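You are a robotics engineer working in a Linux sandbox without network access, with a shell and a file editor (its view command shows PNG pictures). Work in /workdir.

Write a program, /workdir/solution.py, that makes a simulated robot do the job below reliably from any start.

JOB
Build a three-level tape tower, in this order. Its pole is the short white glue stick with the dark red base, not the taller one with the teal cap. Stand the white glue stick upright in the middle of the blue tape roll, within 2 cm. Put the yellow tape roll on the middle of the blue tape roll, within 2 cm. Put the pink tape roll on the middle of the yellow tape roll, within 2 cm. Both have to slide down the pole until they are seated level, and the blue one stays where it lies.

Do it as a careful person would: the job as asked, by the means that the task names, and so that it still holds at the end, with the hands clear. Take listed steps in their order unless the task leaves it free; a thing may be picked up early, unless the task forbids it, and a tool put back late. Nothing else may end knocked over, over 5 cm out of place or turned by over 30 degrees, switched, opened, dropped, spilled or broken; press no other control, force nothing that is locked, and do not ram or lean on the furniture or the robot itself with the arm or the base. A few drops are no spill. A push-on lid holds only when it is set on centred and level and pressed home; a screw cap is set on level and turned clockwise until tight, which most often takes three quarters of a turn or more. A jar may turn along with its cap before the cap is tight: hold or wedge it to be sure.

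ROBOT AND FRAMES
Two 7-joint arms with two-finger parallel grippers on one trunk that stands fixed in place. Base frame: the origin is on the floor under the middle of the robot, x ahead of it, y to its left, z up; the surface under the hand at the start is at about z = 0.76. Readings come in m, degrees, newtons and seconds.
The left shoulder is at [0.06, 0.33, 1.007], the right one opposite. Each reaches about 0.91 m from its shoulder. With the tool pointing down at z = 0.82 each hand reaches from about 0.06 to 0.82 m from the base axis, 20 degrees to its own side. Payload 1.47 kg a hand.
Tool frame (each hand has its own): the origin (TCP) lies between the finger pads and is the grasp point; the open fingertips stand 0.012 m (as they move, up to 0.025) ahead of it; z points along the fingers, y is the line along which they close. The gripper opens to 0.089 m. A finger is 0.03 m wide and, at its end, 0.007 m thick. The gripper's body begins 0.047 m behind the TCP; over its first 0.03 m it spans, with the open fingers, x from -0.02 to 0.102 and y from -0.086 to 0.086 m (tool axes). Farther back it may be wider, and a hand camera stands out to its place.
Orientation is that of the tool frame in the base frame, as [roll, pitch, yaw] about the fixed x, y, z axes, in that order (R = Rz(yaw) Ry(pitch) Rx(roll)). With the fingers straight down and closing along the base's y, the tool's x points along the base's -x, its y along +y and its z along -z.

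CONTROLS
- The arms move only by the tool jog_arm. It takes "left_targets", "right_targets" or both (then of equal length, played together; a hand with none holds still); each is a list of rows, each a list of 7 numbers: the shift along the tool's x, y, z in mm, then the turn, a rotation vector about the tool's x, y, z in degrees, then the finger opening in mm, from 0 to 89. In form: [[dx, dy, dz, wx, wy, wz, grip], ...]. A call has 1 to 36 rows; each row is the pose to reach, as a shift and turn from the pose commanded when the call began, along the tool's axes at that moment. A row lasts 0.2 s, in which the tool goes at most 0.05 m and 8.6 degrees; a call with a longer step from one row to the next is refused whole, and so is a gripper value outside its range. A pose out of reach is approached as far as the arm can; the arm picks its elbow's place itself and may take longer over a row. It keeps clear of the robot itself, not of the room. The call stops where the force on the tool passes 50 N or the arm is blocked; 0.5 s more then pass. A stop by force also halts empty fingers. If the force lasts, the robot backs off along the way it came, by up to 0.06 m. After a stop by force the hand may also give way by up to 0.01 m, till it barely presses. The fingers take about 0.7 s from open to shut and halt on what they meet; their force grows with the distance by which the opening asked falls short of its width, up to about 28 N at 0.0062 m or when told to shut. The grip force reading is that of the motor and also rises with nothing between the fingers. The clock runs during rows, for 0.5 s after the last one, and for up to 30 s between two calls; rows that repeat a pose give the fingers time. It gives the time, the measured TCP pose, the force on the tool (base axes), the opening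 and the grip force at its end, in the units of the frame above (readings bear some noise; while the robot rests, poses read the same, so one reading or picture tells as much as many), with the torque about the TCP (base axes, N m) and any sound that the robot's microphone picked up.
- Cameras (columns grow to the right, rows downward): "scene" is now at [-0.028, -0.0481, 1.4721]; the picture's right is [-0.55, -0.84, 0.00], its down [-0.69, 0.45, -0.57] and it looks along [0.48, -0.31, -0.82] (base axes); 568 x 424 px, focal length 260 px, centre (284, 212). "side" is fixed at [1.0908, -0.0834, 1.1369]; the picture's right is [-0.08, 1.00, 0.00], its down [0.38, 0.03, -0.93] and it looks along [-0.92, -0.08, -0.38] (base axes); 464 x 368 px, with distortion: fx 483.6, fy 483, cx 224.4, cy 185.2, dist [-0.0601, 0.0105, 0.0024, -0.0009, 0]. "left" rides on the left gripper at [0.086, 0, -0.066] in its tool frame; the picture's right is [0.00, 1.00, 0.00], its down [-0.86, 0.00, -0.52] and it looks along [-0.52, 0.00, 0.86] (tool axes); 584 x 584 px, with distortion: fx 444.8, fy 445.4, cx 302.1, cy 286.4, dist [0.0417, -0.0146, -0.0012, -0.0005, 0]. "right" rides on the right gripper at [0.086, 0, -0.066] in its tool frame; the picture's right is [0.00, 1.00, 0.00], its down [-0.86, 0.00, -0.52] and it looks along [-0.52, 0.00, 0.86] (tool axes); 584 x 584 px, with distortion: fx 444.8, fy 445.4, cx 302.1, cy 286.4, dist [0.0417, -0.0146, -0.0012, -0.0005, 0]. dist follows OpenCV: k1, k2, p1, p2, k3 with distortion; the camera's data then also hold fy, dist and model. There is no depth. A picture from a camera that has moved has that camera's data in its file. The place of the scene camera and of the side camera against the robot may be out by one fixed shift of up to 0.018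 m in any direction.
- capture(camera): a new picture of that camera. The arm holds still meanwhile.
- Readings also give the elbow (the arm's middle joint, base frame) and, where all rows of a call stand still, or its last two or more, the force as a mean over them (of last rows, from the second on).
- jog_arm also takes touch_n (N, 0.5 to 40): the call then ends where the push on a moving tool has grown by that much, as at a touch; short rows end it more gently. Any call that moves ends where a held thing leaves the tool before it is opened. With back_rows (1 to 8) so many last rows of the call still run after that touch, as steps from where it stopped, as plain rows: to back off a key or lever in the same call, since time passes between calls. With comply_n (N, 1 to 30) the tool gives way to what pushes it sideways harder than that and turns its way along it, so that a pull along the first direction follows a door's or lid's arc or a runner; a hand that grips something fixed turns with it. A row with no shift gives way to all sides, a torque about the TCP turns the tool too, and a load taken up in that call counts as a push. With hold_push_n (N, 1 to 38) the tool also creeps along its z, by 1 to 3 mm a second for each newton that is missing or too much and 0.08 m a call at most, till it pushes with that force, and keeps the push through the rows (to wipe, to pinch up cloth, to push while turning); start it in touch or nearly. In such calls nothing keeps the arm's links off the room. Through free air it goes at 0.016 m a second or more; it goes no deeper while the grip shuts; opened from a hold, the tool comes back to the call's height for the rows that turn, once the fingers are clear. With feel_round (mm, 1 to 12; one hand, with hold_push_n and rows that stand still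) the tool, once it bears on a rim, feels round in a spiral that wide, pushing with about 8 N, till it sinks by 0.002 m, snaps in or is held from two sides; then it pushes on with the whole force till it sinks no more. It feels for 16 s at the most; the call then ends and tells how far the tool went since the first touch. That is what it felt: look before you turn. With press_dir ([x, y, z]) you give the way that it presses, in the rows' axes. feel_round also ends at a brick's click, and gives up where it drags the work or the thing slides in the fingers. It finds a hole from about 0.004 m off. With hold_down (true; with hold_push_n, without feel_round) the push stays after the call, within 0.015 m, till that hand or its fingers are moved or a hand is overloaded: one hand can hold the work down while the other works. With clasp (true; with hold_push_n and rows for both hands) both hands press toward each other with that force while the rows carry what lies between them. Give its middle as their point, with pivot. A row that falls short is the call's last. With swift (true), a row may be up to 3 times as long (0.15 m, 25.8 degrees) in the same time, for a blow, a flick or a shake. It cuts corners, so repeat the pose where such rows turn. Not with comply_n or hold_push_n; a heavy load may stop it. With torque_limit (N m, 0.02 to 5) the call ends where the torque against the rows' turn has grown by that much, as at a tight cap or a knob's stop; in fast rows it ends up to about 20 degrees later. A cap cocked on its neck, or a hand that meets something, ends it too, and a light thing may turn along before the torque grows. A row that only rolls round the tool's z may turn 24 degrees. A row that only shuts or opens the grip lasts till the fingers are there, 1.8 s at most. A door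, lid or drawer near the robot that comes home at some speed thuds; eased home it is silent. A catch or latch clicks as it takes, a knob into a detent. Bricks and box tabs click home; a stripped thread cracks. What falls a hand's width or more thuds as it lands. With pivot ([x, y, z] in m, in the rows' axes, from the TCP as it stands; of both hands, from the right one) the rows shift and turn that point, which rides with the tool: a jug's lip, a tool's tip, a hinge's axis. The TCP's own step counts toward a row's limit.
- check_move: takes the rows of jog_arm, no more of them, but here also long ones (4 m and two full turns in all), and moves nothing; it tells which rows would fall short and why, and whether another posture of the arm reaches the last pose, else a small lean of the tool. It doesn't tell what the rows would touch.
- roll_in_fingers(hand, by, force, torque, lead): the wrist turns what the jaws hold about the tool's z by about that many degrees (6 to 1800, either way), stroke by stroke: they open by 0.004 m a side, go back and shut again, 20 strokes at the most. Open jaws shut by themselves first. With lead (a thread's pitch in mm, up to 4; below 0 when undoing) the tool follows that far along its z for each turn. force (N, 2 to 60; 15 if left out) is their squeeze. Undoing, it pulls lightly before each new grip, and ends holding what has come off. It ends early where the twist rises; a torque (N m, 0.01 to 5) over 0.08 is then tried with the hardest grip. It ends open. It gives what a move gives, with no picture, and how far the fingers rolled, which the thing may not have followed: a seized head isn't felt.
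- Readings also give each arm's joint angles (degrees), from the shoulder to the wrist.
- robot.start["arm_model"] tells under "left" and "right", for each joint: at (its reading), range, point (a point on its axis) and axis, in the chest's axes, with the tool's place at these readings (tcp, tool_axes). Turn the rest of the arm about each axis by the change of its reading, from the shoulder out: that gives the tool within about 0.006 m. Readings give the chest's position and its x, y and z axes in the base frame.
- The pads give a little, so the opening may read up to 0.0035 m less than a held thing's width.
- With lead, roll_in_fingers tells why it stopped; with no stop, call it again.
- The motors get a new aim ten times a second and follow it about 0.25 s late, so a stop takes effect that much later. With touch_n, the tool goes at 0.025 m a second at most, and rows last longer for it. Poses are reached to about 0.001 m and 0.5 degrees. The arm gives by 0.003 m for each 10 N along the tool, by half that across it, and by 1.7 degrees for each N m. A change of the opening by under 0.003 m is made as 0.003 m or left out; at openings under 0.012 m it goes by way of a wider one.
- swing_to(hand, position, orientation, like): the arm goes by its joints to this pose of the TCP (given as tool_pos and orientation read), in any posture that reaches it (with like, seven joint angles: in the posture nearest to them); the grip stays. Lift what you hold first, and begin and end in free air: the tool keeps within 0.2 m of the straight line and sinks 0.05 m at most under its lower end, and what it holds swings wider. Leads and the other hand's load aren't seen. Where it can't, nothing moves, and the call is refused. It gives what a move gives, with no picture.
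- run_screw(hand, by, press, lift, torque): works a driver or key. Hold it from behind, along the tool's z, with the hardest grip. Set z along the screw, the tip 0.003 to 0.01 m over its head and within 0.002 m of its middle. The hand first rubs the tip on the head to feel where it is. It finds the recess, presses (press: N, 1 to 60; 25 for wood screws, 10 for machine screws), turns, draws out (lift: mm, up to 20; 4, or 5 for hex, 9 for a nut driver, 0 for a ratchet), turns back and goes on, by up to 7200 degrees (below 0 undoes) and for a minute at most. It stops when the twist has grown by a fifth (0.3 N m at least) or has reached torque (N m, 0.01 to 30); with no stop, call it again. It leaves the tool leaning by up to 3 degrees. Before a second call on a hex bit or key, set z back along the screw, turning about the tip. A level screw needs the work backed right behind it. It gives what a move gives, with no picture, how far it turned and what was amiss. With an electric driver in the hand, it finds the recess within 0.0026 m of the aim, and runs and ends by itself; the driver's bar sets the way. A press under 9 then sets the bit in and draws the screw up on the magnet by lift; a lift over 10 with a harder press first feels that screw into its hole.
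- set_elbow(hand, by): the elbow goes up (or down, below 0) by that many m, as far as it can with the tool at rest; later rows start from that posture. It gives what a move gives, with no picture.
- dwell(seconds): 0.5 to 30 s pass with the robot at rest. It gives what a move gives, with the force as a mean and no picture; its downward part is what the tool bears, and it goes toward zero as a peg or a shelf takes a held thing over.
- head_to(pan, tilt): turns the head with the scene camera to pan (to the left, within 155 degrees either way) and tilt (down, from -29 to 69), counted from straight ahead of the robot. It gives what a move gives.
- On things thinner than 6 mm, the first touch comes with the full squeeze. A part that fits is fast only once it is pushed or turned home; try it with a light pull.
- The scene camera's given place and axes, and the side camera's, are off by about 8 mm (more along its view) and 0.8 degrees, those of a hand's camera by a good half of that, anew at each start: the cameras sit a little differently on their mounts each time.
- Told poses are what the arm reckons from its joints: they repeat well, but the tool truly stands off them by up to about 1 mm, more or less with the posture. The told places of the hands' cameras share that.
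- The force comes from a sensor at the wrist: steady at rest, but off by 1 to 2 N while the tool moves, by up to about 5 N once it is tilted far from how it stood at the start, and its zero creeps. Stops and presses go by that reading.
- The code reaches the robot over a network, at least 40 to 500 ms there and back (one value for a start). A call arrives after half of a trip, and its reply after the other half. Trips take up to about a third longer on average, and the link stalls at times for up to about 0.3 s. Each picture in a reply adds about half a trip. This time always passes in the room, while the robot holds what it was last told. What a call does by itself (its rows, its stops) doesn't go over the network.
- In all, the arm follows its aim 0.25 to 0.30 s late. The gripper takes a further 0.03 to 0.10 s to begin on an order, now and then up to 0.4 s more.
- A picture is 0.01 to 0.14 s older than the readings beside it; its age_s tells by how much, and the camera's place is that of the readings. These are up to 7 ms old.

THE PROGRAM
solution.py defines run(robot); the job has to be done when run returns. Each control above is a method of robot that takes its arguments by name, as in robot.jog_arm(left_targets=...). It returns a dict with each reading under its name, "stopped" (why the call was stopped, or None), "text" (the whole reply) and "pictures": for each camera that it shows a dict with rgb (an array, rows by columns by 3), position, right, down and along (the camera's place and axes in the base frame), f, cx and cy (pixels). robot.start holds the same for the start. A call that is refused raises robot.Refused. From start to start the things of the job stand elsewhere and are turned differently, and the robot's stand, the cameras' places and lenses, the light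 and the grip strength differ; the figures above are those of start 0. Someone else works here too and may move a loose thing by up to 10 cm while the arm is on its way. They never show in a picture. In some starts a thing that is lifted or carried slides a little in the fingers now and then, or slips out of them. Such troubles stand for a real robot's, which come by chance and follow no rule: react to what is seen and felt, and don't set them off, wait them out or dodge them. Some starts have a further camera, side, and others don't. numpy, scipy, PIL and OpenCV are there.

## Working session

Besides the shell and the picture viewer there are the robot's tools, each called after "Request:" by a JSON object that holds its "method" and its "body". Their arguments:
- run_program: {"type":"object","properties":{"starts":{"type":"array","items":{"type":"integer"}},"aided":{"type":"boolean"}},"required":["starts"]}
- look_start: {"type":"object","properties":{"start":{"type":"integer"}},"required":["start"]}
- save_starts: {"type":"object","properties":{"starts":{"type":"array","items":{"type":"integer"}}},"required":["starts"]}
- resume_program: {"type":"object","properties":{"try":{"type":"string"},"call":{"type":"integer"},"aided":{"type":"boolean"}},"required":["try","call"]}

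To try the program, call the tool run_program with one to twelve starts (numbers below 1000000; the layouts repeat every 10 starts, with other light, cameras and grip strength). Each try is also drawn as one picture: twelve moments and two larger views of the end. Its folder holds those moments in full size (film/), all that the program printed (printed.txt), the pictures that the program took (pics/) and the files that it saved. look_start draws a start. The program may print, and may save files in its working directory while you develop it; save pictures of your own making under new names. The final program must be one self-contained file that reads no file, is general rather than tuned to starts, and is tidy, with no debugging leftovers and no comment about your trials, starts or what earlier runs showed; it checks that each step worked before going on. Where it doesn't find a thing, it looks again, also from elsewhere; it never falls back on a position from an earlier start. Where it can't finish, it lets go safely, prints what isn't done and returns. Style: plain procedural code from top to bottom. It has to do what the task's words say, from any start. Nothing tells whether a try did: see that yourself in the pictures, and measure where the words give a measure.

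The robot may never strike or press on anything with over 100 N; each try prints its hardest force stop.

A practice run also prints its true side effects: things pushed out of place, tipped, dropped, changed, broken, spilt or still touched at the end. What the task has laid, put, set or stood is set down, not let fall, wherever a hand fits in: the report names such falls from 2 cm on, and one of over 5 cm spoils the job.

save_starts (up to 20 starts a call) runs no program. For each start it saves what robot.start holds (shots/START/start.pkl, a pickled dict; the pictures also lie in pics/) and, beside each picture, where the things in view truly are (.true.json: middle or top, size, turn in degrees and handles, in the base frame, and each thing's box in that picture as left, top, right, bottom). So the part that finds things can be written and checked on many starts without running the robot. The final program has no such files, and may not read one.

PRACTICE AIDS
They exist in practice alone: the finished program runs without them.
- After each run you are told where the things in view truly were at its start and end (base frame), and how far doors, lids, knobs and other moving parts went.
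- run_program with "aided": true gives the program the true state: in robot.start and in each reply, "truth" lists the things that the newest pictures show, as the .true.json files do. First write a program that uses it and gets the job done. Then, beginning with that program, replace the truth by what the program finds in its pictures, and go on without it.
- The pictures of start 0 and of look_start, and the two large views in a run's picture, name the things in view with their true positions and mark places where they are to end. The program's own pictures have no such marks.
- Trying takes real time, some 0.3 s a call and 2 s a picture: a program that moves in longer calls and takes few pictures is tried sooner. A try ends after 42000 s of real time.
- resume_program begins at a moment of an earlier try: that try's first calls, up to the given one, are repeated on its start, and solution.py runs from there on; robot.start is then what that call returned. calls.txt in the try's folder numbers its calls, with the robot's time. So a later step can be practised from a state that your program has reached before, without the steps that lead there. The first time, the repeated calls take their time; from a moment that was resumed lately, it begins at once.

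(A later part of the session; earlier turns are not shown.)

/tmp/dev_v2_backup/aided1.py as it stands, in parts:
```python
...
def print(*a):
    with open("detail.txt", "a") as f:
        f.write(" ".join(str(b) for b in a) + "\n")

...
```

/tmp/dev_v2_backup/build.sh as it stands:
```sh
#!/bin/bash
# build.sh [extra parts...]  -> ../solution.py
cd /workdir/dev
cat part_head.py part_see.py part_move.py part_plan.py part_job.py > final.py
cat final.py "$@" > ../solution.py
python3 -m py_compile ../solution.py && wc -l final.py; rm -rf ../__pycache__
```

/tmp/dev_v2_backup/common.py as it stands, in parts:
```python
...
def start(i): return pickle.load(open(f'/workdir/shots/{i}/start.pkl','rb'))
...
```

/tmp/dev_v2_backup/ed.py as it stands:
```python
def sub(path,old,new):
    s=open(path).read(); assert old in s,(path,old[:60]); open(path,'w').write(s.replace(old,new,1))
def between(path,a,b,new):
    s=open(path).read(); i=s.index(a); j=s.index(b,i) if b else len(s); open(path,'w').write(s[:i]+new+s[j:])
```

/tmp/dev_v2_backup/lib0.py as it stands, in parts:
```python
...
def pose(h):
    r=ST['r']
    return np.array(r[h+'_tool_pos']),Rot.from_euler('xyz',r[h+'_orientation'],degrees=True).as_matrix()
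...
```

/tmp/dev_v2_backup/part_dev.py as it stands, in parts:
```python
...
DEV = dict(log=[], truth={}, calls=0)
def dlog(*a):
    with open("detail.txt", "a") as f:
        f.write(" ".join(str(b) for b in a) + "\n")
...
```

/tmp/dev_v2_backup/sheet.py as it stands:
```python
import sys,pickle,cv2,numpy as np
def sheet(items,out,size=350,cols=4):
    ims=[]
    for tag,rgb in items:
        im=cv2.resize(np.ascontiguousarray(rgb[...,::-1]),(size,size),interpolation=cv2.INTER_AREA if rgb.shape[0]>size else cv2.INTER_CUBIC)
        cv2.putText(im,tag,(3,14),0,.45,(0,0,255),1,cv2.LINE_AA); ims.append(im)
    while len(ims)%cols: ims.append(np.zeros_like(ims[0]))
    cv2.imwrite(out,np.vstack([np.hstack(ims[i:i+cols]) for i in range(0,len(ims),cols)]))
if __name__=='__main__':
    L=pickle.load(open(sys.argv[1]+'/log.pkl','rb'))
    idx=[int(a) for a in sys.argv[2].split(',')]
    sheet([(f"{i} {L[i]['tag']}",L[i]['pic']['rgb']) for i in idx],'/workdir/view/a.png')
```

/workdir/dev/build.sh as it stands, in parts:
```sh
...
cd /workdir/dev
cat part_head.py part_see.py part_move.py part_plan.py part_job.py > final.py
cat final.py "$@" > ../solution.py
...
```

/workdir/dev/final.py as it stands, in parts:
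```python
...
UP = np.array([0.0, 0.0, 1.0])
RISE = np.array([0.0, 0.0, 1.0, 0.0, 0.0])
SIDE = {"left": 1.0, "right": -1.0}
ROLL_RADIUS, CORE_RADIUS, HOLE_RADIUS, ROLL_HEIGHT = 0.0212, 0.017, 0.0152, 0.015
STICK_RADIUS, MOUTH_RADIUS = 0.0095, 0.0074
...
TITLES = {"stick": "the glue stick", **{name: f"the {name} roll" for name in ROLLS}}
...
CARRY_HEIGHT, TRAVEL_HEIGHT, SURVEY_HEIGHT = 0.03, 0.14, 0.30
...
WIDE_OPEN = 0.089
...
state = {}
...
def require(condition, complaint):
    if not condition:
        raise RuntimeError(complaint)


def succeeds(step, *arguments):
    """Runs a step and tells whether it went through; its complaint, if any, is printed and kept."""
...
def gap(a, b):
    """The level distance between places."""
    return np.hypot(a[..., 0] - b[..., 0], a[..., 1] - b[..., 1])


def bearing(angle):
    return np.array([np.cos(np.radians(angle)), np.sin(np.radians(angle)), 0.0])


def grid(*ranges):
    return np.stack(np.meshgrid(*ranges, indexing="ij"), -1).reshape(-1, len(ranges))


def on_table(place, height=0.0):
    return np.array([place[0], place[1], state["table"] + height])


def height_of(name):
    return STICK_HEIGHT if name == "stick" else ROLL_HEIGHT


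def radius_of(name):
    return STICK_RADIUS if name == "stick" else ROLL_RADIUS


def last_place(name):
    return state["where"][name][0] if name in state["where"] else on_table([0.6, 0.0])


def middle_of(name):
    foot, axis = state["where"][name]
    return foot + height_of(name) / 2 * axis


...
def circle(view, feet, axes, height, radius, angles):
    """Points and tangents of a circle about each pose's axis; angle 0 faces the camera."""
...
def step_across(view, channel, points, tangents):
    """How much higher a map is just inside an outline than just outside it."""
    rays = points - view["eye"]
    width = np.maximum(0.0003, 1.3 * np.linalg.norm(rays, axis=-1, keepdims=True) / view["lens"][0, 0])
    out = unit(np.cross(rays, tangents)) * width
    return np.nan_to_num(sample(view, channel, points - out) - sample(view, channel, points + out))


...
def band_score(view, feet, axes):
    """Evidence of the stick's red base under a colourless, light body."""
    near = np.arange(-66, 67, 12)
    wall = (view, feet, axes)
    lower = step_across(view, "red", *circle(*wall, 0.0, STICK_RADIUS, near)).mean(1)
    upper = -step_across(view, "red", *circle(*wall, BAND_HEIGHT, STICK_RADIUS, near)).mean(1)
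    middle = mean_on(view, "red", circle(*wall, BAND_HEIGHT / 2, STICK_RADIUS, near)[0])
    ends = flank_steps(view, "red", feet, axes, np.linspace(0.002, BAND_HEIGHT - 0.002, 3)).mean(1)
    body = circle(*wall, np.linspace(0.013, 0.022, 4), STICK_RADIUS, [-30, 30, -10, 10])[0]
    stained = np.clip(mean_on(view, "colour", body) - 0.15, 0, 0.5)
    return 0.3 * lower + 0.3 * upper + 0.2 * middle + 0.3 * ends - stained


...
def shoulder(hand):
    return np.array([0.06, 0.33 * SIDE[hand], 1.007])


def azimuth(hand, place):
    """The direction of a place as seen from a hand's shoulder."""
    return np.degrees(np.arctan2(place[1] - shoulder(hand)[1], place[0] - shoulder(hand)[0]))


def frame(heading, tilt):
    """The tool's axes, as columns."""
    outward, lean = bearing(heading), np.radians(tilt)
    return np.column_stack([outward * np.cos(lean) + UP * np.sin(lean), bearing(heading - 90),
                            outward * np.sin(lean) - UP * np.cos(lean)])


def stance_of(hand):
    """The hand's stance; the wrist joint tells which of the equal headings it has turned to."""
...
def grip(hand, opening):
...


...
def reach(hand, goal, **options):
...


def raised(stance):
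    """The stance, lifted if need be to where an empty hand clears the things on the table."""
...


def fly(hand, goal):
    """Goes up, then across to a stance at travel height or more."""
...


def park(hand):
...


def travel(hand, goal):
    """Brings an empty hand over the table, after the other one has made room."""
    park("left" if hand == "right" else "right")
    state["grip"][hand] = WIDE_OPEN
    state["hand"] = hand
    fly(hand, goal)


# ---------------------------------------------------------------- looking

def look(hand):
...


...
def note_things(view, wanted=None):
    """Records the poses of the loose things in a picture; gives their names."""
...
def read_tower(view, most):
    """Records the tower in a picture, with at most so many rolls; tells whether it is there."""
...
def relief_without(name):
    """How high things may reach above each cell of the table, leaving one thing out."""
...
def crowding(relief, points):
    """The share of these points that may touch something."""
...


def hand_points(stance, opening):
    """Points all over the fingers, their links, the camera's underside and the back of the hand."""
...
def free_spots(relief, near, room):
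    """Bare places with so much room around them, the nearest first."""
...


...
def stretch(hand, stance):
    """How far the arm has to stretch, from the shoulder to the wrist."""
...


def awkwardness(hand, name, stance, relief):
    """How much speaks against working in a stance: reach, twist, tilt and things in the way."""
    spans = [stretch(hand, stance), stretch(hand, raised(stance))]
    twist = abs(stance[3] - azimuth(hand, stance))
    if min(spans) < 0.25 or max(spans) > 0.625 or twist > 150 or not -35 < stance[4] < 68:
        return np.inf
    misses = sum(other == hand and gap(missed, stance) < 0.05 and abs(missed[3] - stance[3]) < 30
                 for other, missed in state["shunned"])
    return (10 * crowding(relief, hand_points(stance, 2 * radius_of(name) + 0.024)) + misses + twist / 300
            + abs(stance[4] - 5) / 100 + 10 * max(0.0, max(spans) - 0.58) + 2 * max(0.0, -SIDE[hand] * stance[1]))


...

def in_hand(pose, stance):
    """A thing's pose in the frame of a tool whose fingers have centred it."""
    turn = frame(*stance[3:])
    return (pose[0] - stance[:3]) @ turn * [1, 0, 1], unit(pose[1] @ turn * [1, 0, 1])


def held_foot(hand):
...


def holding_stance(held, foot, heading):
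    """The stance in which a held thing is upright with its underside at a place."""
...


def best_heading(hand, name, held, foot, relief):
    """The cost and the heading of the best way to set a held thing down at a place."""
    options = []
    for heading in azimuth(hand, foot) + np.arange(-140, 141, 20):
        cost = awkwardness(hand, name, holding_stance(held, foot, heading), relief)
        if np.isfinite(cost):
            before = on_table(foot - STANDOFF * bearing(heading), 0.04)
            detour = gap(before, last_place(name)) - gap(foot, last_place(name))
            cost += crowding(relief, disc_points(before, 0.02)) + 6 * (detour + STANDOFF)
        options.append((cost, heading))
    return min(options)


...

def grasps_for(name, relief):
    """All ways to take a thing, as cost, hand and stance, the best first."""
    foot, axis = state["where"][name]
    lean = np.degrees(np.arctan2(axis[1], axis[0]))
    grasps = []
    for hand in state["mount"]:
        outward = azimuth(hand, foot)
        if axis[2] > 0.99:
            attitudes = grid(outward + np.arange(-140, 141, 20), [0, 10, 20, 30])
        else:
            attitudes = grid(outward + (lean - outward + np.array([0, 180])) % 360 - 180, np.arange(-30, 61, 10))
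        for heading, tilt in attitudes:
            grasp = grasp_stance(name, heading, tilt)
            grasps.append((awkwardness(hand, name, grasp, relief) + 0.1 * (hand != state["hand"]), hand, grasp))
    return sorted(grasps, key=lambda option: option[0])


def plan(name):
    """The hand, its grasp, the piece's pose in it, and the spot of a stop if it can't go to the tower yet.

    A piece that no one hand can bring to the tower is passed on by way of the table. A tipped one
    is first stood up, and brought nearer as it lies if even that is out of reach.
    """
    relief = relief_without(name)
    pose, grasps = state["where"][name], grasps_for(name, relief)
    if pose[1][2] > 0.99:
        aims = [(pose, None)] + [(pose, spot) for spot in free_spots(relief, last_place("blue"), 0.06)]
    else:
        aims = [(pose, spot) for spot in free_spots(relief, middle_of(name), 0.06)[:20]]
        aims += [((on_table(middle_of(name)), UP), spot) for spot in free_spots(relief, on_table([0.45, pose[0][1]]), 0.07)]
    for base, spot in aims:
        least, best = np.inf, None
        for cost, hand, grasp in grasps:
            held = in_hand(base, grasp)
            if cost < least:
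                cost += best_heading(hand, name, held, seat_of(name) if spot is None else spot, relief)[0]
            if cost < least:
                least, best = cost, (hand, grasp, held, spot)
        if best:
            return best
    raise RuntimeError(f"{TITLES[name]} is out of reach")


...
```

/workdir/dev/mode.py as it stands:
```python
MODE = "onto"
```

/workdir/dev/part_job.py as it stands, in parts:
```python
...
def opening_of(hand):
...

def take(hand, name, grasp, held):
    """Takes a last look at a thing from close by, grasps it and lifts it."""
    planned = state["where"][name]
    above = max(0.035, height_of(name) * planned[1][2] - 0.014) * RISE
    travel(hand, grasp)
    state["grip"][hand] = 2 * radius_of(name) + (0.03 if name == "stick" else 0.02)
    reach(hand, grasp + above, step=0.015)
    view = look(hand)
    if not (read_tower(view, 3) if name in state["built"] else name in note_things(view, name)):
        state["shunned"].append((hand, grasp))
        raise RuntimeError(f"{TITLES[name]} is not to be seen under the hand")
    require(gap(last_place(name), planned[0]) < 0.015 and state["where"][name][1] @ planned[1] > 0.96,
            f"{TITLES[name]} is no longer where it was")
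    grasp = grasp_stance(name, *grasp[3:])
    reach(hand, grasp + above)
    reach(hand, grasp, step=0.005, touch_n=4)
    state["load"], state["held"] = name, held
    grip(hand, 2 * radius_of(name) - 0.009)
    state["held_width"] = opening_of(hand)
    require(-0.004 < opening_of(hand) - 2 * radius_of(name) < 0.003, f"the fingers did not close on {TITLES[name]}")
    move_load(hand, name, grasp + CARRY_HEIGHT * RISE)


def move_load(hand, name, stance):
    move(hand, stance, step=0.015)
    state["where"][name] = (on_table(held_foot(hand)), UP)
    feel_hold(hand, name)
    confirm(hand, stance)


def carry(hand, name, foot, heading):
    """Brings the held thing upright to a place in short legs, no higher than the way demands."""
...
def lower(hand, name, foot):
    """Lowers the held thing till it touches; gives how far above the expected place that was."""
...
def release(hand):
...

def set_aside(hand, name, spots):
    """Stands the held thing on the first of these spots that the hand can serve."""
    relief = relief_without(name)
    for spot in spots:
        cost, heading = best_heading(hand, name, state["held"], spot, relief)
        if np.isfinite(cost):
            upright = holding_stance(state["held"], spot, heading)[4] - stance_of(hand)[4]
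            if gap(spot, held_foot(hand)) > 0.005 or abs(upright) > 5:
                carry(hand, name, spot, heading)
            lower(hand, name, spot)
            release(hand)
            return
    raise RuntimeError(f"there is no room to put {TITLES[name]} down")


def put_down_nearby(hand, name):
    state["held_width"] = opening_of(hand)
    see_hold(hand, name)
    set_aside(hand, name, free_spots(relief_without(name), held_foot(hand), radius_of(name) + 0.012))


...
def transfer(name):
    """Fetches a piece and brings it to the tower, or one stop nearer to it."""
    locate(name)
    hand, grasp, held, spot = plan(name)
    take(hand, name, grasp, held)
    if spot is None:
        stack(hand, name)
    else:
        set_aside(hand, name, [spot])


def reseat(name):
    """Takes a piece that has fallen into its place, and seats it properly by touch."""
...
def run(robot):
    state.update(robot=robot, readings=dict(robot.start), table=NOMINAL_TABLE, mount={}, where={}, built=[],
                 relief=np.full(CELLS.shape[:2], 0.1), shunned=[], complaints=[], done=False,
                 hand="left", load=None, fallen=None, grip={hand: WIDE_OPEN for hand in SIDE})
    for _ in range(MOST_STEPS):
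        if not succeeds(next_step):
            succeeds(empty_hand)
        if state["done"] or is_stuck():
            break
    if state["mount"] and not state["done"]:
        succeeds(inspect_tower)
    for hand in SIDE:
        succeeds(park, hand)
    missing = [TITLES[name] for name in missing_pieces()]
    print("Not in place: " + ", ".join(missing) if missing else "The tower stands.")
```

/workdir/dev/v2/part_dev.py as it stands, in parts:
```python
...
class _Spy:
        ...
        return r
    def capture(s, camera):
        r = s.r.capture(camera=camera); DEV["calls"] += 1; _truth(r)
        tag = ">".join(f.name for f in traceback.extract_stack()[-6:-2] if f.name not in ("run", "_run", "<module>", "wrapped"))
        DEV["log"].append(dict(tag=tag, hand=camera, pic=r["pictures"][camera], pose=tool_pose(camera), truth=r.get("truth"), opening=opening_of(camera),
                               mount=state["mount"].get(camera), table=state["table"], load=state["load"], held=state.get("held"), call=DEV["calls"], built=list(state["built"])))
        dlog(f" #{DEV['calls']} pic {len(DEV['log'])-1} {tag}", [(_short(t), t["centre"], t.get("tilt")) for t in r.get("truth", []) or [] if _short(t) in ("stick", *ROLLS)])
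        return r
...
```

```bash
cd /workdir && python3 - <<'EOF'
import pickle,glob
S=pickle.load(open(sorted(glob.glob('/workdir/shots/*/start.pkl'))[0],'rb'))
print(S['arm_model']['left']); print(list(S))
EOF
grep -n "def fk\|def ik" dev/*.py
```

```text
{'at': [40.7, -6.1, 1.68, 107.85, 0.18, 78.25, -137.67], 'range': [[-175.0, 175.0], [-116.0, 118.0], [-175.0, 175.0], [-3.0, 181.0], [-175.0, 175.0], [-95.0, 178.0], [-175.0, 175.0]], 'point': [[0.06, 0.33, 0.0], [0.06, 0.33, 0.0], [0.0364, 0.3503, 0.2913], [0.0749, 0.3151, 0.2969], [0.3343, 0.0785, 0.303], [0.3343, 0.0785, 0.303], [0.3905, 0.0273, 0.206]], 'axis': [[0.0, 0.0, -1.0], [0.6521, 0.7581, 0.0], [0.0806, -0.0693, -0.9943], [0.6739, 0.7388, 0.0031], [-0.7238, 0.6593, 0.2036], [0.6734, 0.7392, 0.0], [0.0, -0.0001, 1.0]], 'slides': [False, False, False, False, False, False, False], 'tcp': [0.3905, 0.0273, 0.0562], 'tool_axes': [[-1.0, 0.0, 0.0], [0.0, 1.0, 0.0001], [0.0, 0.0001, -1.0]]}
['stopped', 'text', 'time_s', 'left_tool_pos', 'left_orientation', 'left_ft_force', 'left_moment', 'left_opening', 'left_grasp_force', 'left_joint angles', 'left_elbow', 'right_tool_pos', 'right_orientation', 'right_ft_force', 'right_moment', 'right_opening', 'right_grasp_force', 'right_joint angles', 'right_elbow', 'chest position', 'chest axes', 'head pan, tilt', 'pictures', 'arm_model']
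dev/fk.py:7:def fk(h,q):
```

```bash
cd /workdir && cat > dev/fk.py <<'EOF'
import pickle,glob,re,numpy as np
from scipy.spatial.transform import Rotation as R
S=pickle.load(open(sorted(glob.glob('/workdir/shots/*/start.pkl'))[0],'rb'))
M=S['arm_model']; CH=np.array(S['chest position'])
def fk(h,q):
    m=M[h]; Rm=np.eye(3); t=np.zeros(3); pts=[]
    for P,A,at,a in zip(m['point'],m['axis'],m['at'],q):
        p=Rm@np.array(P)+t; ax=Rm@np.array(A); pts.append(p+CH)
        r=R.from_rotvec(np.radians(a-at)*ax/np.linalg.norm(ax)).as_matrix(); Rm=r@Rm; t=r@(t-p)+p
    return np.array(pts), Rm@np.array(m['tcp'])+t+CH
def trace(d):
    for l in open(d+'/detail.txt'):
        m=re.match(r'  #(\d+) \S+ ([lr]) .* j \[([^]]*)\]',l)
        if m: yield int(m[1]),{'l':'left','r':'right'}[m[2]],np.array(m[3].split(),float)
if __name__=='__main__':
    for h,q in (('left',[40.7,-6.1,1.7,107.8,.2,78.3,-137.7]),('left',[126,-65,-103,118,-5,28,-81]),('left',[175,-30,-143,112,-47,25,40]),('left',[175,-77,-90,71,-81,87,30]),('left',[105,-75,-77,131,-86,77,51]),('right',[104,-55,-93,149,23,-21,-83]),('right',[175,-79,-95,48,102,-95,-152]),('right',[144,-62,-88,106,99,-72,-123]),('right',[39,19,-34,108,13,58,-9]),('right',[-30,54,59,109,31,31,-110]),('right',[-151,30,138,132,-21,73,18]),('left',[108,23,-106,114,40,59,-50])):
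        p,t=fk(h,q); print(h,q,'elbow',p[3].round(3),'wrist',p[5].round(3),'tcp',t.round(3))
    for d in sorted(glob.glob('/workdir/runs/00[78]*')+glob.glob('/workdir/runs/01[0-3]*')):
        T=list(trace(d)); Q=np.array([q for _,_,q in T]); z=[fk(h,q)[0][3][2] for _,h,q in T]
        print(d[-11:],'min',Q.min(0).astype(int),'max',Q.max(0).astype(int),'elbow z',np.round(np.percentile(z,[0,10,50]),2))
EOF
python3 dev/fk.py
```

```text
left [40.7, -6.1, 1.7, 107.8, 0.2, 78.3, -137.7] elbow [0.075 0.315 1.304] wrist [0.334 0.079 1.31 ] tcp [0.39  0.027 1.064]
left [126, -65, -103, 118, -5, 28, -81] elbow [0.26  0.519 1.12 ] wrist [0.497 0.283 1.012] tcp [0.581 0.067 0.899]
left [175, -30, -143, 112, -47, 25, 40] elbow [0.245 0.315 1.24 ] wrist [0.474 0.125 1.052] tcp [0.596 0.019 0.851]
left [175, -77, -90, 71, -81, 87, 30] elbow [0.349 0.303 1.073] wrist [0.554 0.021 1.114] tcp [ 0.61  -0.071  0.88 ]
left [105, -75, -77, 131, -86, 77, 51] elbow [0.182 0.587 1.094] wrist [0.427 0.337 1.118] tcp [0.547 0.261 0.903]
right [104, -55, -93, 149, 23, -21, -83] elbow [ 0.169 -0.551  1.173] wrist [ 0.356 -0.298  1.017] tcp [ 0.567 -0.207  0.9  ]
right [175, -79, -95, 48, 102, -95, -152] elbow [ 0.352 -0.303  1.058] wrist [ 0.653 -0.126  1.096] tcp [ 0.592 -0.181  0.851]
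right [144, -62, -88, 106, 99, -72, -123] elbow [ 0.3   -0.439  1.146] wrist [ 0.487 -0.142  1.148] tcp [ 0.556 -0.19   0.904]
right [39, 19, -34, 108, 13, 58, -9] elbow [ 0.185 -0.267  1.27 ] wrist [ 0.513 -0.253  1.145] tcp [ 0.583 -0.252  0.897]
right [-30, 54, 59, 109, 31, 31, -110] elbow [ 0.302 -0.417  1.157] wrist [ 0.516 -0.196  0.989] tcp [0.57  0.01  0.842]
right [-151, 30, 138, 132, -21, 73, 18] elbow [-0.021 -0.415  1.28 ] wrist [ 0.325 -0.457  1.245] tcp [ 0.398 -0.462  0.998]
left [108, 23, -106, 114, 40, 59, -50] elbow [0.077 0.218 1.282] wrist [0.427 0.225 1.256] tcp [0.571 0.189 1.045]
/007_start3 min [ -75  -42  -53   73  -49   16 -100] max [ 61  56  87 155  37  80  99] elbow z [1.14 1.17 1.21]
/007_start7 min [-43 -26 -11  98 -26  15 -98] max [ 31  32  46 163  24  71 102] elbow z [1.23 1.26 1.29]
008_start10 min [-42 -27 -34  90 -32  19 -97] max [ 38  36  45 145  12  71 107] elbow z [1.22 1.23 1.27]
008_start11 min [  12  -30  -35   66  -17   18 -101] max [ 48  54  -2 139  15  72  95] elbow z [1.14 1.17 1.26]
008_start12 min [-82 -27  -4  78 -39  21 -99] max [ 15  46  99 146  26  72 110] elbow z [1.18 1.2  1.28]
008_start14 min [  15  -37  -49   88  -28   18 -105] max [ 62  38  -9 141  22  76  99] elbow z [1.21 1.23 1.28]
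008_start15 min [ -9 -36 -68  69 -28   8 -94] max [ 80  56  18 138  32  76  95] elbow z [1.13 1.19 1.24]
008_start16 min [ -43  -25  -28   90  -37   19 -133] max [ 38  37  57 149  15  70 104] elbow z [1.21 1.23 1.28]
008_start17 min [-111  -32   -7   97  -33   19 -105] max [ 26  33 134 149  39  71 102] elbow z [1.23 1.25 1.28]
008_start18 min [-151  -56 -136   72  -21   16 -116] max [131  60 153 146  68  74  91] elbow z [1.12 1.14 1.23]
008_start19 min [  -6  -24 -136   68  -13   13 -116] max [109  59  25 137  69  77 100] elbow z [1.13 1.16 1.22]
008_start27 min [-130  -31   -1   97  -48   21  -93] max [ 22  44 135 150  32  81 104] elbow z [1.21 1.23 1.28]
010_start31 min [  -2  -85 -130   19 -107  -14 -102] max [175  74  38 139  17  92 163] elbow z [1.01 1.12 1.19]
010_start32 min [ -34  -41  -64   73  -32   19 -125] max [ 86  58  36 145  47  83 105] elbow z [1.12 1.18 1.26]
010_start36 min [-160  -62   -6   72  -40   19 -161] max [ 14  61 151 151  93 101 104] elbow z [1.11 1.14 1.24]
011_start40 min [-36 -33 -69  90 -24 -70 -99] max [ 73  48  37 152  81  74 106] elbow z [1.17 1.21 1.26]
011_start43 min [-143  -76  -50   42  -68   12 -100] max [ 60  65 174 151  32  85 101] elbow z [1.05 1.12 1.23]
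011_start45 min [  0 -39 -72  21 -64   7 -97] max [ 84  78  17 141  37  98 139] elbow z [1.02 1.16 1.24]
012_start44 min [   7  -32  -45   88  -23   18 -103] max [ 44  38   5 144  18  75  99] elbow z [1.21 1.24 1.28]
012_start47 min [ -93  -40   -6   98  -36   18 -114] max [ 25  32 122 151  47  72 102] elbow z [1.21 1.24 1.29]
012_start48 min [-147  -84 -139   21 -138  -45 -116] max [175  74 173 146  82 115 159] elbow z [1.03 1.09 1.2 ]
012_start49 min [ -15  -31  -42   58  -24   13 -134] max [ 54  60  35 140  67  85 103] elbow z [1.12 1.16 1.21]
013_start50 min [  14  -86 -114   37  -17  -96 -176] max [177  33   9 149 146  75  99] elbow z [1.04 1.05 1.11]
013_start51 min [ -33  -84 -143   18  -91   -5 -110] max [176  70  63 138  53 112 128] elbow z [1.03 1.07 1.17]
013_start53 min [  2 -31 -58  76 -21  19 -98] max [ 73  50   6 151  27  73 101] elbow z [1.16 1.19 1.23]
013_start56 min [-129  -34  -44   83  -38   24 -152] max [ 62  42 127 150  39  74 106] elbow z [1.19 1.24 1.29]
```

```bash
cd /workdir/dev && cat > t10.py <<'EOF'
import glob,re,numpy as np,sys
for d in sorted(sum([glob.glob(f'/workdir/runs/{a}*') for a in sys.argv[1:]],[])):
    last={}; shown=0
    for l in open(d+'/detail.txt'):
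        m=re.match(r'  #(\d+) \S+ ([lr]) n\d+ (.*) j \[([^]]*)\] o (\S+)',l)
        if not m: continue
        q=np.array(m[4].split(),float); h=m[2]
        if h in last and abs(q[0])>85>=abs(last[h][0][0]) and shown<3:
            print(d[-11:],'#'+m[1],h,last[h][1],last[h][0].astype(int)[:4],'->',m[3],q.astype(int)[:4],m[5]); shown+=1
        last[h]=(q,m[3])
EOF
python3 t10.py 007 008 010 011 012 013 | sed 's/  */ /g'
```

```text
008_start17 #57 l [0.4594 0.3164 0.9001] [-180 0 -2] [-67 -21 66 137] -> [0.4596 0.3168 0.8203] [180 0 -2] [-97 -9 100 142] 0.0619
008_start17 #83 l [ 0.4318 -0.0142 0.9009] [180 0 -23] [-85 -19 123 114] -> [ 0.4322 -0.0132 0.82 ] [-180 0 -22] [-91 -28 130 118] 0.0628
008_start17 #98 l [0.4638 0.1545 0.8747] [-180 0 20] [-74 -15 96 131] -> [0.5014 0.1683 0.8751] [180 -1 20] [-90 -20 107 125] 0.0412
008_start18 #83 l [0.6987 0.0153 0.8991] [180 -25 -26] [ 64 48 -52 85] -> [0.4776 0.043 0.8989] [180 -22 -34] [121 16 -86 135] 0.0888
008_start18 #110 l [0.7007 0.0137 0.8999] [180 -25 -26] [ 61 46 -47 85] -> [0.4002 0.4605 0.9996] [-180 0 21] [ 105 32 -135 132] 0.0888
008_start19 #8 l [0.5558 0.3548 0.9 ] [180 0 -97] [ 58 20 -65 116] -> [0.5202 0.3441 0.9712] [-180 0 -38] [ 88 23 -98 117] 0.0888
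008_start19 #14 l [0.5542 0.3512 0.8998] [-180 0 82] [ 69 50 -89 114] -> [0.3998 0.4594 0.9997] [180 0 21] [ 96 39 -129 132] 0.0888
008_start19 #54 l [0.6988 0.0128 0.8992] [-180 -25 -26] [ 64 49 -52 85] -> [0.5364 0.3487 0.8984] [180 -19 2] [ 95 24 -98 137] 0.0884
008_start27 #52 l [0.5 0.1685 0.9004] [-180 1 -140] [-58 33 87 122] -> [0.488 0.1746 0.8996] [180 -16 -20] [-100 14 119 142] 0.0888
008_start27 #83 l [ 0.4314 -0.0129 0.9005] [180 0 -3] [-85 -18 124 114] -> [ 0.4324 -0.0134 0.8205] [180 0 -3] [-91 -27 131 118] 0.0621
008_start27 #98 l [0.4634 0.155 0.875 ] [-180 -1 20] [-76 -6 99 132] -> [0.5019 0.1679 0.8745] [180 -2 20] [-93 -17 111 126] 0.0416
010_start31 #68 l [0.4 0.4605 1.0009] [-180 0 21] [ 17 -26 -33 132] -> [0.5619 0.078 0.9008] [-180 -60 -63] [ 122 -55 -104 139] 0.0888
010_start31 #95 l [0.4003 0.4603 1.0005] [180 0 21] [ 59 -54 -57 129] -> [0.5605 0.0774 0.8995] [-180 -60 -63] [ 117 -77 -103 128] 0.0888
010_start32 #132 l [0.4745 0.125 0.8678] [180 0 13] [ 83 11 -58 127] -> [0.4547 0.1594 0.8676] [-180 0 20] [ 86 1 -62 134] 0.0416
010_start36 #42 l [0.6501 0.1558 0.9011] [-180 -48 -95] [-45 56 65 93] -> [0.4051 0.1311 0.8996] [180 -12 -30] [-119 18 148 149] 0.0887
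010_start36 #65 l [0.4048 0.1304 0.9001] [180 -12 -30] [-40 -41 67 145] -> [0.6395 0.1765 0.9003] [180 -25 -15] [-103 -37 111 114] 0.0887
010_start36 #149 r [0.4212 0.1225 0.9001] [180 -10 152] [-1 46 67 92] -> [ 0.4041 -0.3633 0.9839] [-180 -1 8] [-127 41 132 137] 0.0611
011_start43 #153 r [ 0.4006 -0.4603 1.0009] [180 0 -21] [-50 -24 25 132] -> [0.7192 0.0873 0.9007] [180 -50 -18] [-109 -68 122 64] 0.0889
012_start47 #88 l [0.441 0.1677 0.8175] [-180 -10 -23] [-66 3 88 148] -> [0.441 0.1673 0.8705] [180 -10 -23] [-93 18 115 145] 0.042
012_start47 #122 l [0.5012 0.1678 0.8756] [-180 -2 20] [-84 -30 99 124] -> [0.5008 0.1678 0.8218] [180 -2 20] [-92 -33 110 127] 0.0416
012_start48 #112 l [0.662 0.1337 0.9001] [-180 -25 -18] [ 35 22 -17 111] -> [0.6213 0.1072 0.9008] [180 -60 21] [101 62 -74 126] 0.0889
012_start48 #145 l [0.6627 0.1338 0.8995] [-180 -25 -18] [ 40 23 -23 110] -> [0.622 0.107 0.9004] [180 -60 21] [101 64 -74 125] 0.0889
012_start48 #156 r [ 0.4015 -0.4607 1.0009] [180 0 -21] [-38 -22 15 132] -> [0.621 0.1077 0.8997] [-180 -60 21] [-98 -49 129 111] 0.0885
013_start50 #67 r [ 0.5994 -0.1705 1.0621] [-180 -25 16] [ 46 -2 -29 113] -> [ 0.5683 -0.2051 0.9004] [-180 -60 43] [104 -55 -93 149] 0.0887
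013_start51 #84 l [0.3996 0.4597 0.9997] [180 0 21] [ 18 -27 -33 133] -> [0.574 0.0604 0.9 ] [-180 -60 -89] [ 126 -65 -103 118] 0.089
013_start56 #242 r [ 0.3995 -0.4606 1.0009] [180 0 -21] [-74 -32 44 132] -> [ 0.6844 -0.2989 0.9309] [-180 -25 3] [-129 -27 127 109] 0.0888
```

```bash
cd /workdir/dev && python3 t9.py stick 013_start50:17 013_start50:18 013_start50:21 013_start51:38 013_start51:41 013_start51:44;  grep "fit_tipped" ../runs/013_start50/detail.txt | sed -n 3,9p; grep -A3 "pic 4[1-4] " ../runs/013_start51/detail.txt | grep -v where | cut -c1-150
```

```text
013_start50:17 [ 0.612 -0.165  0.783] [-0.73 -0.66 -0.17] 0.44 0.5s [('empty glue stick', [0.587, -0.19, 0.777], 104)]
013_start50:18 [ 0.613 -0.166  0.785] [-0.72 -0.67 -0.2 ] 0.354 0.5s [('empty glue stick', [0.587, -0.19, 0.777], 104)]
013_start50:21 [ 0.613 -0.165  0.787] [-0.72 -0.66 -0.22] 0.361 0.5s [('empty glue stick', [0.587, -0.19, 0.777], 104)]
013_start51:38 [ 0.75 -0.21  0.77] [0.61 0.79 0.  ] 0.574 0.5s [('empty glue stick', [0.771, -0.181, 0.77], 90)]
013_start51:41 [ 0.749 -0.209  0.77 ] [0.61 0.79 0.  ] 0.386 0.8s [('empty glue stick', [0.771, -0.181, 0.77], 90)]
013_start51:44 [ 0.75  -0.211  0.77 ] [0.61 0.79 0.  ] 0.564 0.5s [('empty glue stick', [0.771, -0.181, 0.77], 90)]
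* fit_tipped ['stick'] -> [[[0.6123, -0.1651, 0.7829], [-0.7283, -0.6648, -0.1662]], 0.4404] 0.7s
* fit_tipped ['stick'] -> [[[0.6126, -0.1657, 0.7854], [-0.7163, -0.6684, -0.2006]], 0.3539] 0.8s
* fit_tipped ['stick'] -> [[[0.6131, -0.1651, 0.7854], [-0.7266, -0.657, -0.201]], 0.4364] 0.8s
* fit_tipped ['stick'] -> [[[0.6131, -0.1651, 0.787], [-0.7191, -0.658, -0.2233]], 0.3606] 0.8s
* fit_tipped ['stick'] -> [[[0.6128, -0.165, 0.7844], [-0.7281, -0.6595, -0.1872]], 0.4187] 0.8s
* fit_tipped ['stick'] -> [[[0.6106, -0.1663, 0.7707], [-0.7348, -0.6783, 0.0]], 0.4483] 0.7s
* fit_tipped ['stick'] -> [[[0.611, -0.1658, 0.7879], [-0.7196, -0.6531, -0.2358]], 0.4766] 1.2s
 #174 pic 41 succeeds>next_step>transfer>take [('stick', [0.771, -0.181, 0.77], 90), ('yellow', [0.571, -0.097, 0.767], 0), ('blue', [0.628, -0.076, 0
* fit_tipped ['stick'] -> [[[0.7491, -0.2092, 0.7696], [0.6123, 0.7907, 0.0]], 0.3861] 1.0s
* note_things ['stick'] -> [] 1.2s
--
 #178 pic 42 succeeds>next_step>inspect_tower>look_at [('stick', [0.771, -0.181, 0.77], 90), ('yellow', [0.571, -0.097, 0.767], 0), ('blue', [0.628, -
* read_tower [3] -> True 0.1s
  #179 308.1 r n7 [ 0.7345 -0.2126  0.8995] [-180  -25   10] j [ 3 30  8 97 -7 29  4] o 0.089 F [-0.3, -0.4, 0.2]  
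 #180 pic 43 next_step>transfer>locate>look_at [('stick', [0.771, -0.181, 0.77], 90), ('yellow', [0.571, -0.097, 0.767], 0), ('blue', [0.628, -0.076, 
* fit_tipped ['stick'] -> [[[0.749, -0.2097, 0.7696], [0.6117, 0.7911, 0.0]], 0.5992] 0.7s
* note_things ['stick'] -> ['stick'] 0.8s
--
 #183 pic 44 succeeds>next_step>transfer>take [('stick', [0.771, -0.181, 0.77], 90), ('yellow', [0.571, -0.097, 0.767], 0), ('blue', [0.628, -0.076, 0
* fit_tipped ['stick'] -> [[[0.7495, -0.2109, 0.7696], [0.6125, 0.7905, 0.0]], 0.5638] 0.7s
* note_things ['stick'] -> ['stick'] 0.8s
```

View /workdir/view/a.png

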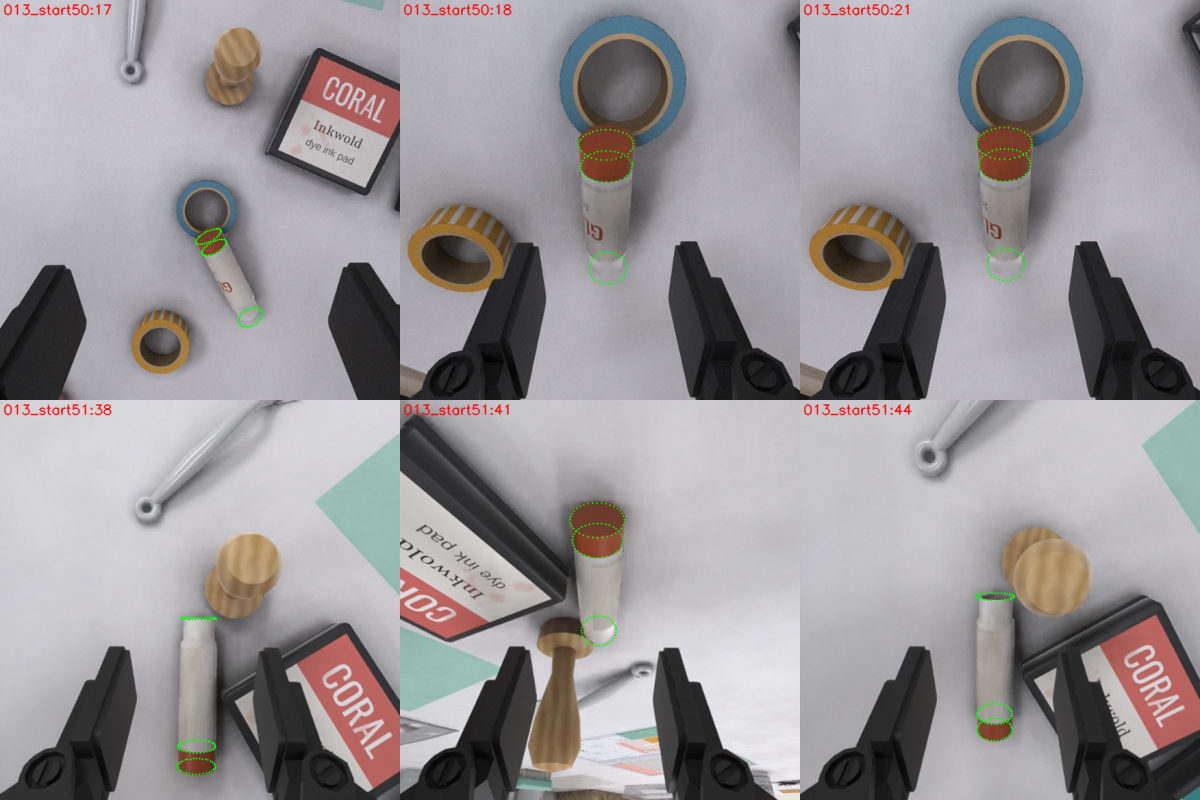

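```bash
cd /workdir/dev && python3 - <<'EOF'
from ed import sub, between
sub('part_see.py','''    lower = step_across(view, "red", *circle(*wall, 0.0, STICK_RADIUS, near)).mean(1)
''','''    lower = np.where(np.sum((view["eye"] - feet) * axes, axis=1) > 0,
                     *[step_across(view, "red", *circle(*wall, 0.0, STICK_RADIUS, half)).mean(1)
                       for half in (near, near + 180)])
''')
between('part_move.py','def travel(hand, goal):','# ---------------------------------------------------------------- looking','''def unwind(hand):
    """Swings an empty arm back to its usual posture, high above the table."""
    here = stance_of(hand)
    heading = azimuth(hand, here)
    place = on_table(shoulder(hand) + np.clip(gap(here, shoulder(hand)), 0.4, 0.56) * bearing(heading), 0.26)
    fly(hand, np.array([*place, heading, 0.0]))
    state["readings"].update(state["robot"].swing_to(
        hand=hand, position=place.tolist(), orientation=[180.0, 0.0, float(heading)],
        like=[float(-SIDE[hand] * heading), 0.0, 0.0, 110.0, 0.0, 70.0, 0.0]))


def travel(hand, goal):
    """Brings an empty hand over the table, after the other one has made room."""
    park("left" if hand == "right" else "right")
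    state["grip"][hand] = WIDE_OPEN
    state["hand"] = hand
    fly(hand, goal)
    if abs(state["readings"][hand + "_joint angles"][0] + SIDE[hand] * azimuth(hand, goal)) > 70:
        succeeds(unwind, hand)
        fly(hand, goal)


''')
between('part_plan.py','def awkwardness(','def in_hand(','''def awkwardness(hand, stance):
    """How much speaks against working in a stance: reach, twist and tilt; infinite if it is impossible."""
    spans = [stretch(hand, stance), stretch(hand, raised(stance))]
    twist = abs(stance[3] - azimuth(hand, stance))
    grounded = hand_points(stance, 0.0)[:, 2].min() < state["table"] - 0.005
    if min(spans) < 0.25 or max(spans) > 0.625 or twist > 150 or not -35 < stance[4] < 68 or grounded:
        return np.inf
    return (twist / 300 + abs(stance[4] - 5) / 100 + 10 * max(0.0, max(spans) - 0.58)
            + 2 * max(0.0, -SIDE[hand] * stance[1]))


def hindrance(hand, name, stance, relief):
    """How much is in the open hand's way in a stance, as far as pictures and earlier misses tell."""
    misses = sum(max(0.0, 1 - gap(missed, stance) / 0.05) for other, missed in state["shunned"]
                 if other == hand and abs(missed[3] - stance[3]) < 30)
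    return misses + 10 * crowding(relief, hand_points(stance, opening_for(name)))


def opening_for(name):
    """The opening with which the fingers come down around a thing; a tipped one often lies against something."""
    return 2 * radius_of(name) + (0.012 if is_tipped(name) else 0.024)


def grasp_stance(name, heading, tilt, along):
    """The stance in which the pads hold a thing so far along its axis, as deep as the table allows."""
    foot, axis = state["where"][name]
    fingers = frame(heading, tilt)[:, 2]
    tips = foot + along * axis + 0.012 * fingers
    tips[2] = max(tips[2], state["table"] + 0.002 + 0.015 * abs(np.sin(np.radians(tilt))))
    return np.array([*tips - (0.0254 if name == "stick" else 0.0238) * fingers, heading, tilt])


''')
sub('part_plan.py','''        cost = awkwardness(hand, name, holding_stance(held, foot, heading), relief)
        if np.isfinite(cost):
''','''        stance = holding_stance(held, foot, heading)
        cost = awkwardness(hand, stance)
        if np.isfinite(cost):
            cost += hindrance(hand, name, stance, relief)
''')
between('part_plan.py','def grasps_for(','def plan(','''def grasps_for(name, relief):
    """The least hindered ways to take a thing, as cost, hand and stance, the best first."""
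    foot, axis = state["where"][name]
    lean = np.degrees(np.arctan2(axis[1], axis[0]))
    alongs = [ROLL_HEIGHT / 2] if name != "stick" else [0.046, 0.006, 0.06] if is_tipped(name) else [0.046]
    grasps = []
    for hand in state["mount"]:
        outward = azimuth(hand, foot)
        if is_tipped(name):
            choices = grid(outward + (lean - outward + np.array([0, 180])) % 360 - 180, np.arange(-30, 61, 10), alongs)
        else:
            choices = grid(outward + np.arange(-140, 141, 20), [0, 10, 20, 30], alongs)
        for heading, tilt, along in choices:
            grasp = grasp_stance(name, heading, tilt, along)
            cost = awkwardness(hand, grasp) + 0.1 * (hand != state["hand"]) + 0.2 * (along != alongs[0])
            if np.isfinite(cost):
                grasps.append((hindrance(hand, name, grasp, relief), cost, hand, grasp))
    bearable = min([option[0] for option in grasps], default=0.0) + 0.25 * (1 + state["stops"])
    return sorted(((cost + hindered, hand, grasp) for hindered, cost, hand, grasp in grasps if hindered < bearable),
                  key=lambda option: option[0])


''')
sub('part_plan.py','''    if pose[1][2] > 0.99:
        aims = [(pose, None)] + [(pose, spot) for spot in free_spots(relief, last_place("blue"), 0.06)]
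    else:
        aims = [(pose, spot) for spot in free_spots(relief, middle_of(name), 0.06)[:20]]
        aims += [((on_table(middle_of(name)), UP), spot) for spot in free_spots(relief, on_table([0.45, pose[0][1]]), 0.07)]
''','''    if is_tipped(name):
        as_it_lies, nearer = (on_table(middle_of(name)), UP), on_table([0.5, pose[0][1]])
        aims = [(pose, spot) for spot in free_spots(relief, middle_of(name), 0.06)[:20]]
        aims += [(as_it_lies, spot) for spot in free_spots(relief, nearer, 0.07)]
    else:
        aims = [(pose, None)] + [(pose, spot) for spot in free_spots(relief, last_place("blue"), 0.06)]
''')
sub('part_see.py','''def middle_of(name):''','''def is_tipped(name):
    return state["where"][name][1][2] < 0.99


def middle_of(name):''')
between('part_job.py','def take(','def move_load(','''def take(hand, name, grasp, held):
    """Takes a last look at a thing from close by, grasps it and lifts it."""
    middle, axis = middle_of(name), state["where"][name][1]
    above = max(0.035, height_of(name) * axis[2] - 0.014) * RISE
    travel(hand, grasp)
    state["grip"][hand] = opening_for(name)
    reach(hand, grasp + above, step=0.015)
    view = look(hand)
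    if not (read_tower(view, 3) if name in state["built"] else name in note_things(view, name)):
        state["shunned"].append((hand, grasp))
        raise RuntimeError(f"{TITLES[name]} is not to be seen under the hand")
    require(gap(middle_of(name), middle) < 0.015 and state["where"][name][1] @ axis > 0.96,
            f"{TITLES[name]} is no longer where it was")
    grasp = grasp + [*(middle_of(name) - middle)[:2], 0.0, 0.0, 0.0]
    reach(hand, grasp + above)
    reach(hand, grasp, step=0.005, touch_n=4)
    state["load"], state["held"] = name, held
    grip(hand, 2 * radius_of(name) - 0.009)
    state["held_width"] = opening_of(hand)
    require(-0.004 < opening_of(hand) - 2 * radius_of(name) < 0.003, f"the fingers did not close on {TITLES[name]}")
    move_load(hand, name, grasp + CARRY_HEIGHT * RISE)


''')
between('part_job.py','def set_aside(','def put_down_nearby(','''def set_aside(hand, name, spots):
    """Sets the held thing down on the nearest of these spots that the hand can serve well."""
    relief, foot = relief_without(name), held_foot(hand)
    options = [(*best_heading(hand, name, state["held"], spot, relief), spot) for spot in spots[:30]]
    options = [option for option in options if np.isfinite(option[0])]
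    require(options, f"there is no room to put {TITLES[name]} down")
    _, heading, spot = min(options, key=lambda option: option[0] + 10 * gap(option[2], foot))
    lean = holding_stance(state["held"], spot, heading)[4] - stance_of(hand)[4]
    if gap(spot, foot) > 0.005 or abs(lean) > 5:
        carry(hand, name, spot, heading)
    lower(hand, name, spot)
    release(hand)


''')
sub('part_job.py','''    else:
        set_aside(hand, name, [spot])
''','''    else:
        set_aside(hand, name, [spot])
        state["stops"] += 1
''')
sub('part_job.py','complaints=[], done=False,','complaints=[], stops=0, done=False,')
s=open('part_dev.py').read()
s=s.replace('''    def capture(s, camera):''','''    def swing_to(s, **k):
        hand = k["hand"]; before = state["readings"][hand + "_joint angles"]
        r = s.r.swing_to(**k); DEV["calls"] += 1
        dlog(f"  SWING #{DEV['calls']} {r['time_s']} {hand} {np.round(before).astype(int)} -> {np.round(r[hand+'_joint angles']).astype(int)} {r[hand+'_tool_pos']} {r[hand+'_orientation']} {r['stopped']} {r['text'][:200]!r}")
        return r
    def capture(s, camera):''')
open('part_dev.py','w').write(s)
EOF
echo 'MODE = "none"' > mode.py; ./build.sh part_dev.py; python3 t9.py stick 013_start50:17 013_start50:18 013_start50:21 013_start51:38 013_start51:41 013_start51:44; grep -n "last_place(name)" part_plan.py; sed -n '/^def frame/,/^def stance_of/p' part_move.py | head -3; python3 -c "
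from final import *
print(Rotation.from_matrix(frame(23,0)).as_euler('xyz',degrees=True))"
```

```text
1034 final.py
013_start50:17 [ 0.608 -0.167  0.771] [-0.72 -0.69 -0.  ] 0.431 0.6s [('empty glue stick', [0.587, -0.19, 0.777], 104)]
013_start50:18 [ 0.613 -0.165  0.787] [-0.72 -0.66 -0.23] 0.374 0.6s [('empty glue stick', [0.587, -0.19, 0.777], 104)]
013_start50:21 [ 0.613 -0.165  0.787] [-0.72 -0.66 -0.23] 0.383 0.6s [('empty glue stick', [0.587, -0.19, 0.777], 104)]
013_start51:38 [ 0.75 -0.21  0.77] [0.61 0.79 0.  ] 0.574 0.6s [('empty glue stick', [0.771, -0.181, 0.77], 90)]
013_start51:41 [ 0.749 -0.209  0.77 ] [0.61 0.79 0.  ] 0.381 0.9s [('empty glue stick', [0.771, -0.181, 0.77], 90)]
013_start51:44 [ 0.75  -0.211  0.77 ] [0.61 0.79 0.  ] 0.564 0.6s [('empty glue stick', [0.771, -0.181, 0.77], 90)]
117:            detour = gap(before, last_place(name)) - gap(foot, last_place(name))
def frame(heading, tilt):
    """The tool's axes, as columns."""
    outward, lean = bearing(heading), np.radians(tilt)
[180.   0.  23.]
```

```bash
cd /workdir/dev && python3 - <<'EOF'
from ed import sub, between
between('part_see.py','''    lower = np.where(''','''    upper = -step''','''    front, back = (step_across(view, "red", *circle(*wall, 0.0, STICK_RADIUS, near + turn)) for turn in (0, 180))
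    lower = np.where(np.sum((view["eye"] - feet) * axes, axis=1) > 0, front.mean(1), -back.mean(1))
''')
EOF
./build.sh part_dev.py; python3 t9.py stick 013_start50:17 013_start50:18 013_start50:21 013_start51:38 013_start51:41 013_start51:44; python3 t7.py 009 010 011_start43
```

```text
1033 final.py
013_start50:17 [ 0.615 -0.164  0.791] [-0.71 -0.64 -0.27] 0.551 0.6s [('empty glue stick', [0.587, -0.19, 0.777], 104)]
013_start50:18 [ 0.615 -0.164  0.79 ] [-0.71 -0.65 -0.27] 0.402 0.6s [('empty glue stick', [0.587, -0.19, 0.777], 104)]
013_start50:21 [ 0.614 -0.164  0.79 ] [-0.71 -0.65 -0.27] 0.417 0.6s [('empty glue stick', [0.587, -0.19, 0.777], 104)]
013_start51:38 [ 0.75 -0.21  0.77] [0.61 0.79 0.  ] 0.574 0.6s [('empty glue stick', [0.771, -0.181, 0.77], 90)]
013_start51:41 [ 0.749 -0.21   0.77 ] [0.61 0.79 0.  ] 0.491 0.9s [('empty glue stick', [0.771, -0.181, 0.77], 90)]
013_start51:44 [ 0.75  -0.211  0.77 ] [0.61 0.79 0.  ] 0.564 0.6s [('empty glue stick', [0.771, -0.181, 0.77], 90)]
lying stand far 8 score [0.13 0.14 0.19 0.22 0.23] err [99. 99.] tilterr [90. 90. 90.] 009_start24:28 010_start31:33
lying stand near 62 score [0.11 0.14 0.18 0.23 0.34] err [39.1 60. ] tilterr [90. 90. 90.] 009_start21:23 009_start24:26
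lying tipped far 8 score [0.16 0.17 0.19 0.2  0.21] err [99. 99.] tilterr [56. 57. 58.] 010_start32:13 010_start36:13
lying tipped hit 66 score [0.52 0.55 0.61 0.68 0.73] err [1.6 4. ] tilterr [0. 0. 0.] 010_start31:27 010_start31:30
lyingP stand far 20 score [0.09 0.14 0.17 0.24 0.25] err [99. 99.] tilterr [107. 107. 107.] 011_start43:42 011_start43:61
lyingP stand near 33 score [0.12 0.14 0.21 0.23 0.24] err [31.2 50.4] tilterr [107. 107. 107.] 011_start43:60 011_start43:66
lyingP tipped far 1 score [0.34 0.34 0.34 0.34 0.34] err [99. 99.] tilterr [8. 8. 8.] 011_start43:45 011_start43:45
lyingP tipped hit 49 score [0.4  0.49 0.55 0.59 0.65] err [2.1 4.7] tilterr [1. 3. 5.] 011_start43:35 011_start43:73
lyingP tipped near 10 score [0.   0.   0.   0.01 0.14] err [10.  41.5] tilterr [17. 22. 63.] 011_start43:41 011_start43:40
up stand far 9 score [0.06 0.09 0.15 0.19 0.21] err [99. 99.] tilterr [0. 0. 0.] 009_start24:2 009_start24:6
up stand hit 57 score [0.19 0.32 0.54 0.66 0.74] err [1.1 3.9] tilterr [0. 0. 0.] 010_start31:10 009_start22:6
up tipped far 70 score [-0.04 -0.04  0.18  0.24  0.34] err [99. 99.] tilterr [ 34.  90. 113.] 009_start21:2 010_start36:8
up tipped hit 3 score [0.19 0.19 0.2  0.2  0.21] err [7.2 7.2] tilterr [20. 23. 23.] 009_start24:39 009_start22:29
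up tipped near 13 score [0.12 0.14 0.22 0.31 0.43] err [28.2 50.4] tilterr [ 90.  90. 114.] 009_start21:10 010_start32:22
```

Request:
{"method": "run_program", "body": {"starts": [51], "aided": true}}

```text
start 51: the program ran to its end; ended at 191 s after 113 calls; force stops 0; side effects: none; picture: runs/014_start51/film.png
truly, at the start (base frame, m): empty glue stick middle [0.756, -0.033, 0.797], turned -68.0 degrees; white craft table top [0.95, 0.3, 0.76], turned -90.0 degrees; yellow washi tape middle [0.559, 0.258, 0.767], turned -112.0 degrees; blue washi tape middle [0.617, -0.078, 0.767], turned -90.0 degrees; pink washi tape middle [0.518, -0.038, 0.767], turned 125.0 degrees; green washi tape middle [0.67, 0.34, 0.767], turned -90.0 degrees
truly, at the end (base frame, m): empty glue stick middle [0.617, -0.078, 0.797], turned -67.0 degrees; white craft table top [0.95, 0.3, 0.76], turned -90.0 degrees; yellow washi tape middle [0.62, -0.078, 0.782], turned -141.0 degrees; blue washi tape middle [0.617, -0.078, 0.767], turned -90.0 degrees; pink washi tape middle [0.617, -0.078, 0.797], turned -42.0 degrees; green washi tape middle [0.67, 0.34, 0.767], turned -90.0 degrees
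190.9 The tower stands.
```

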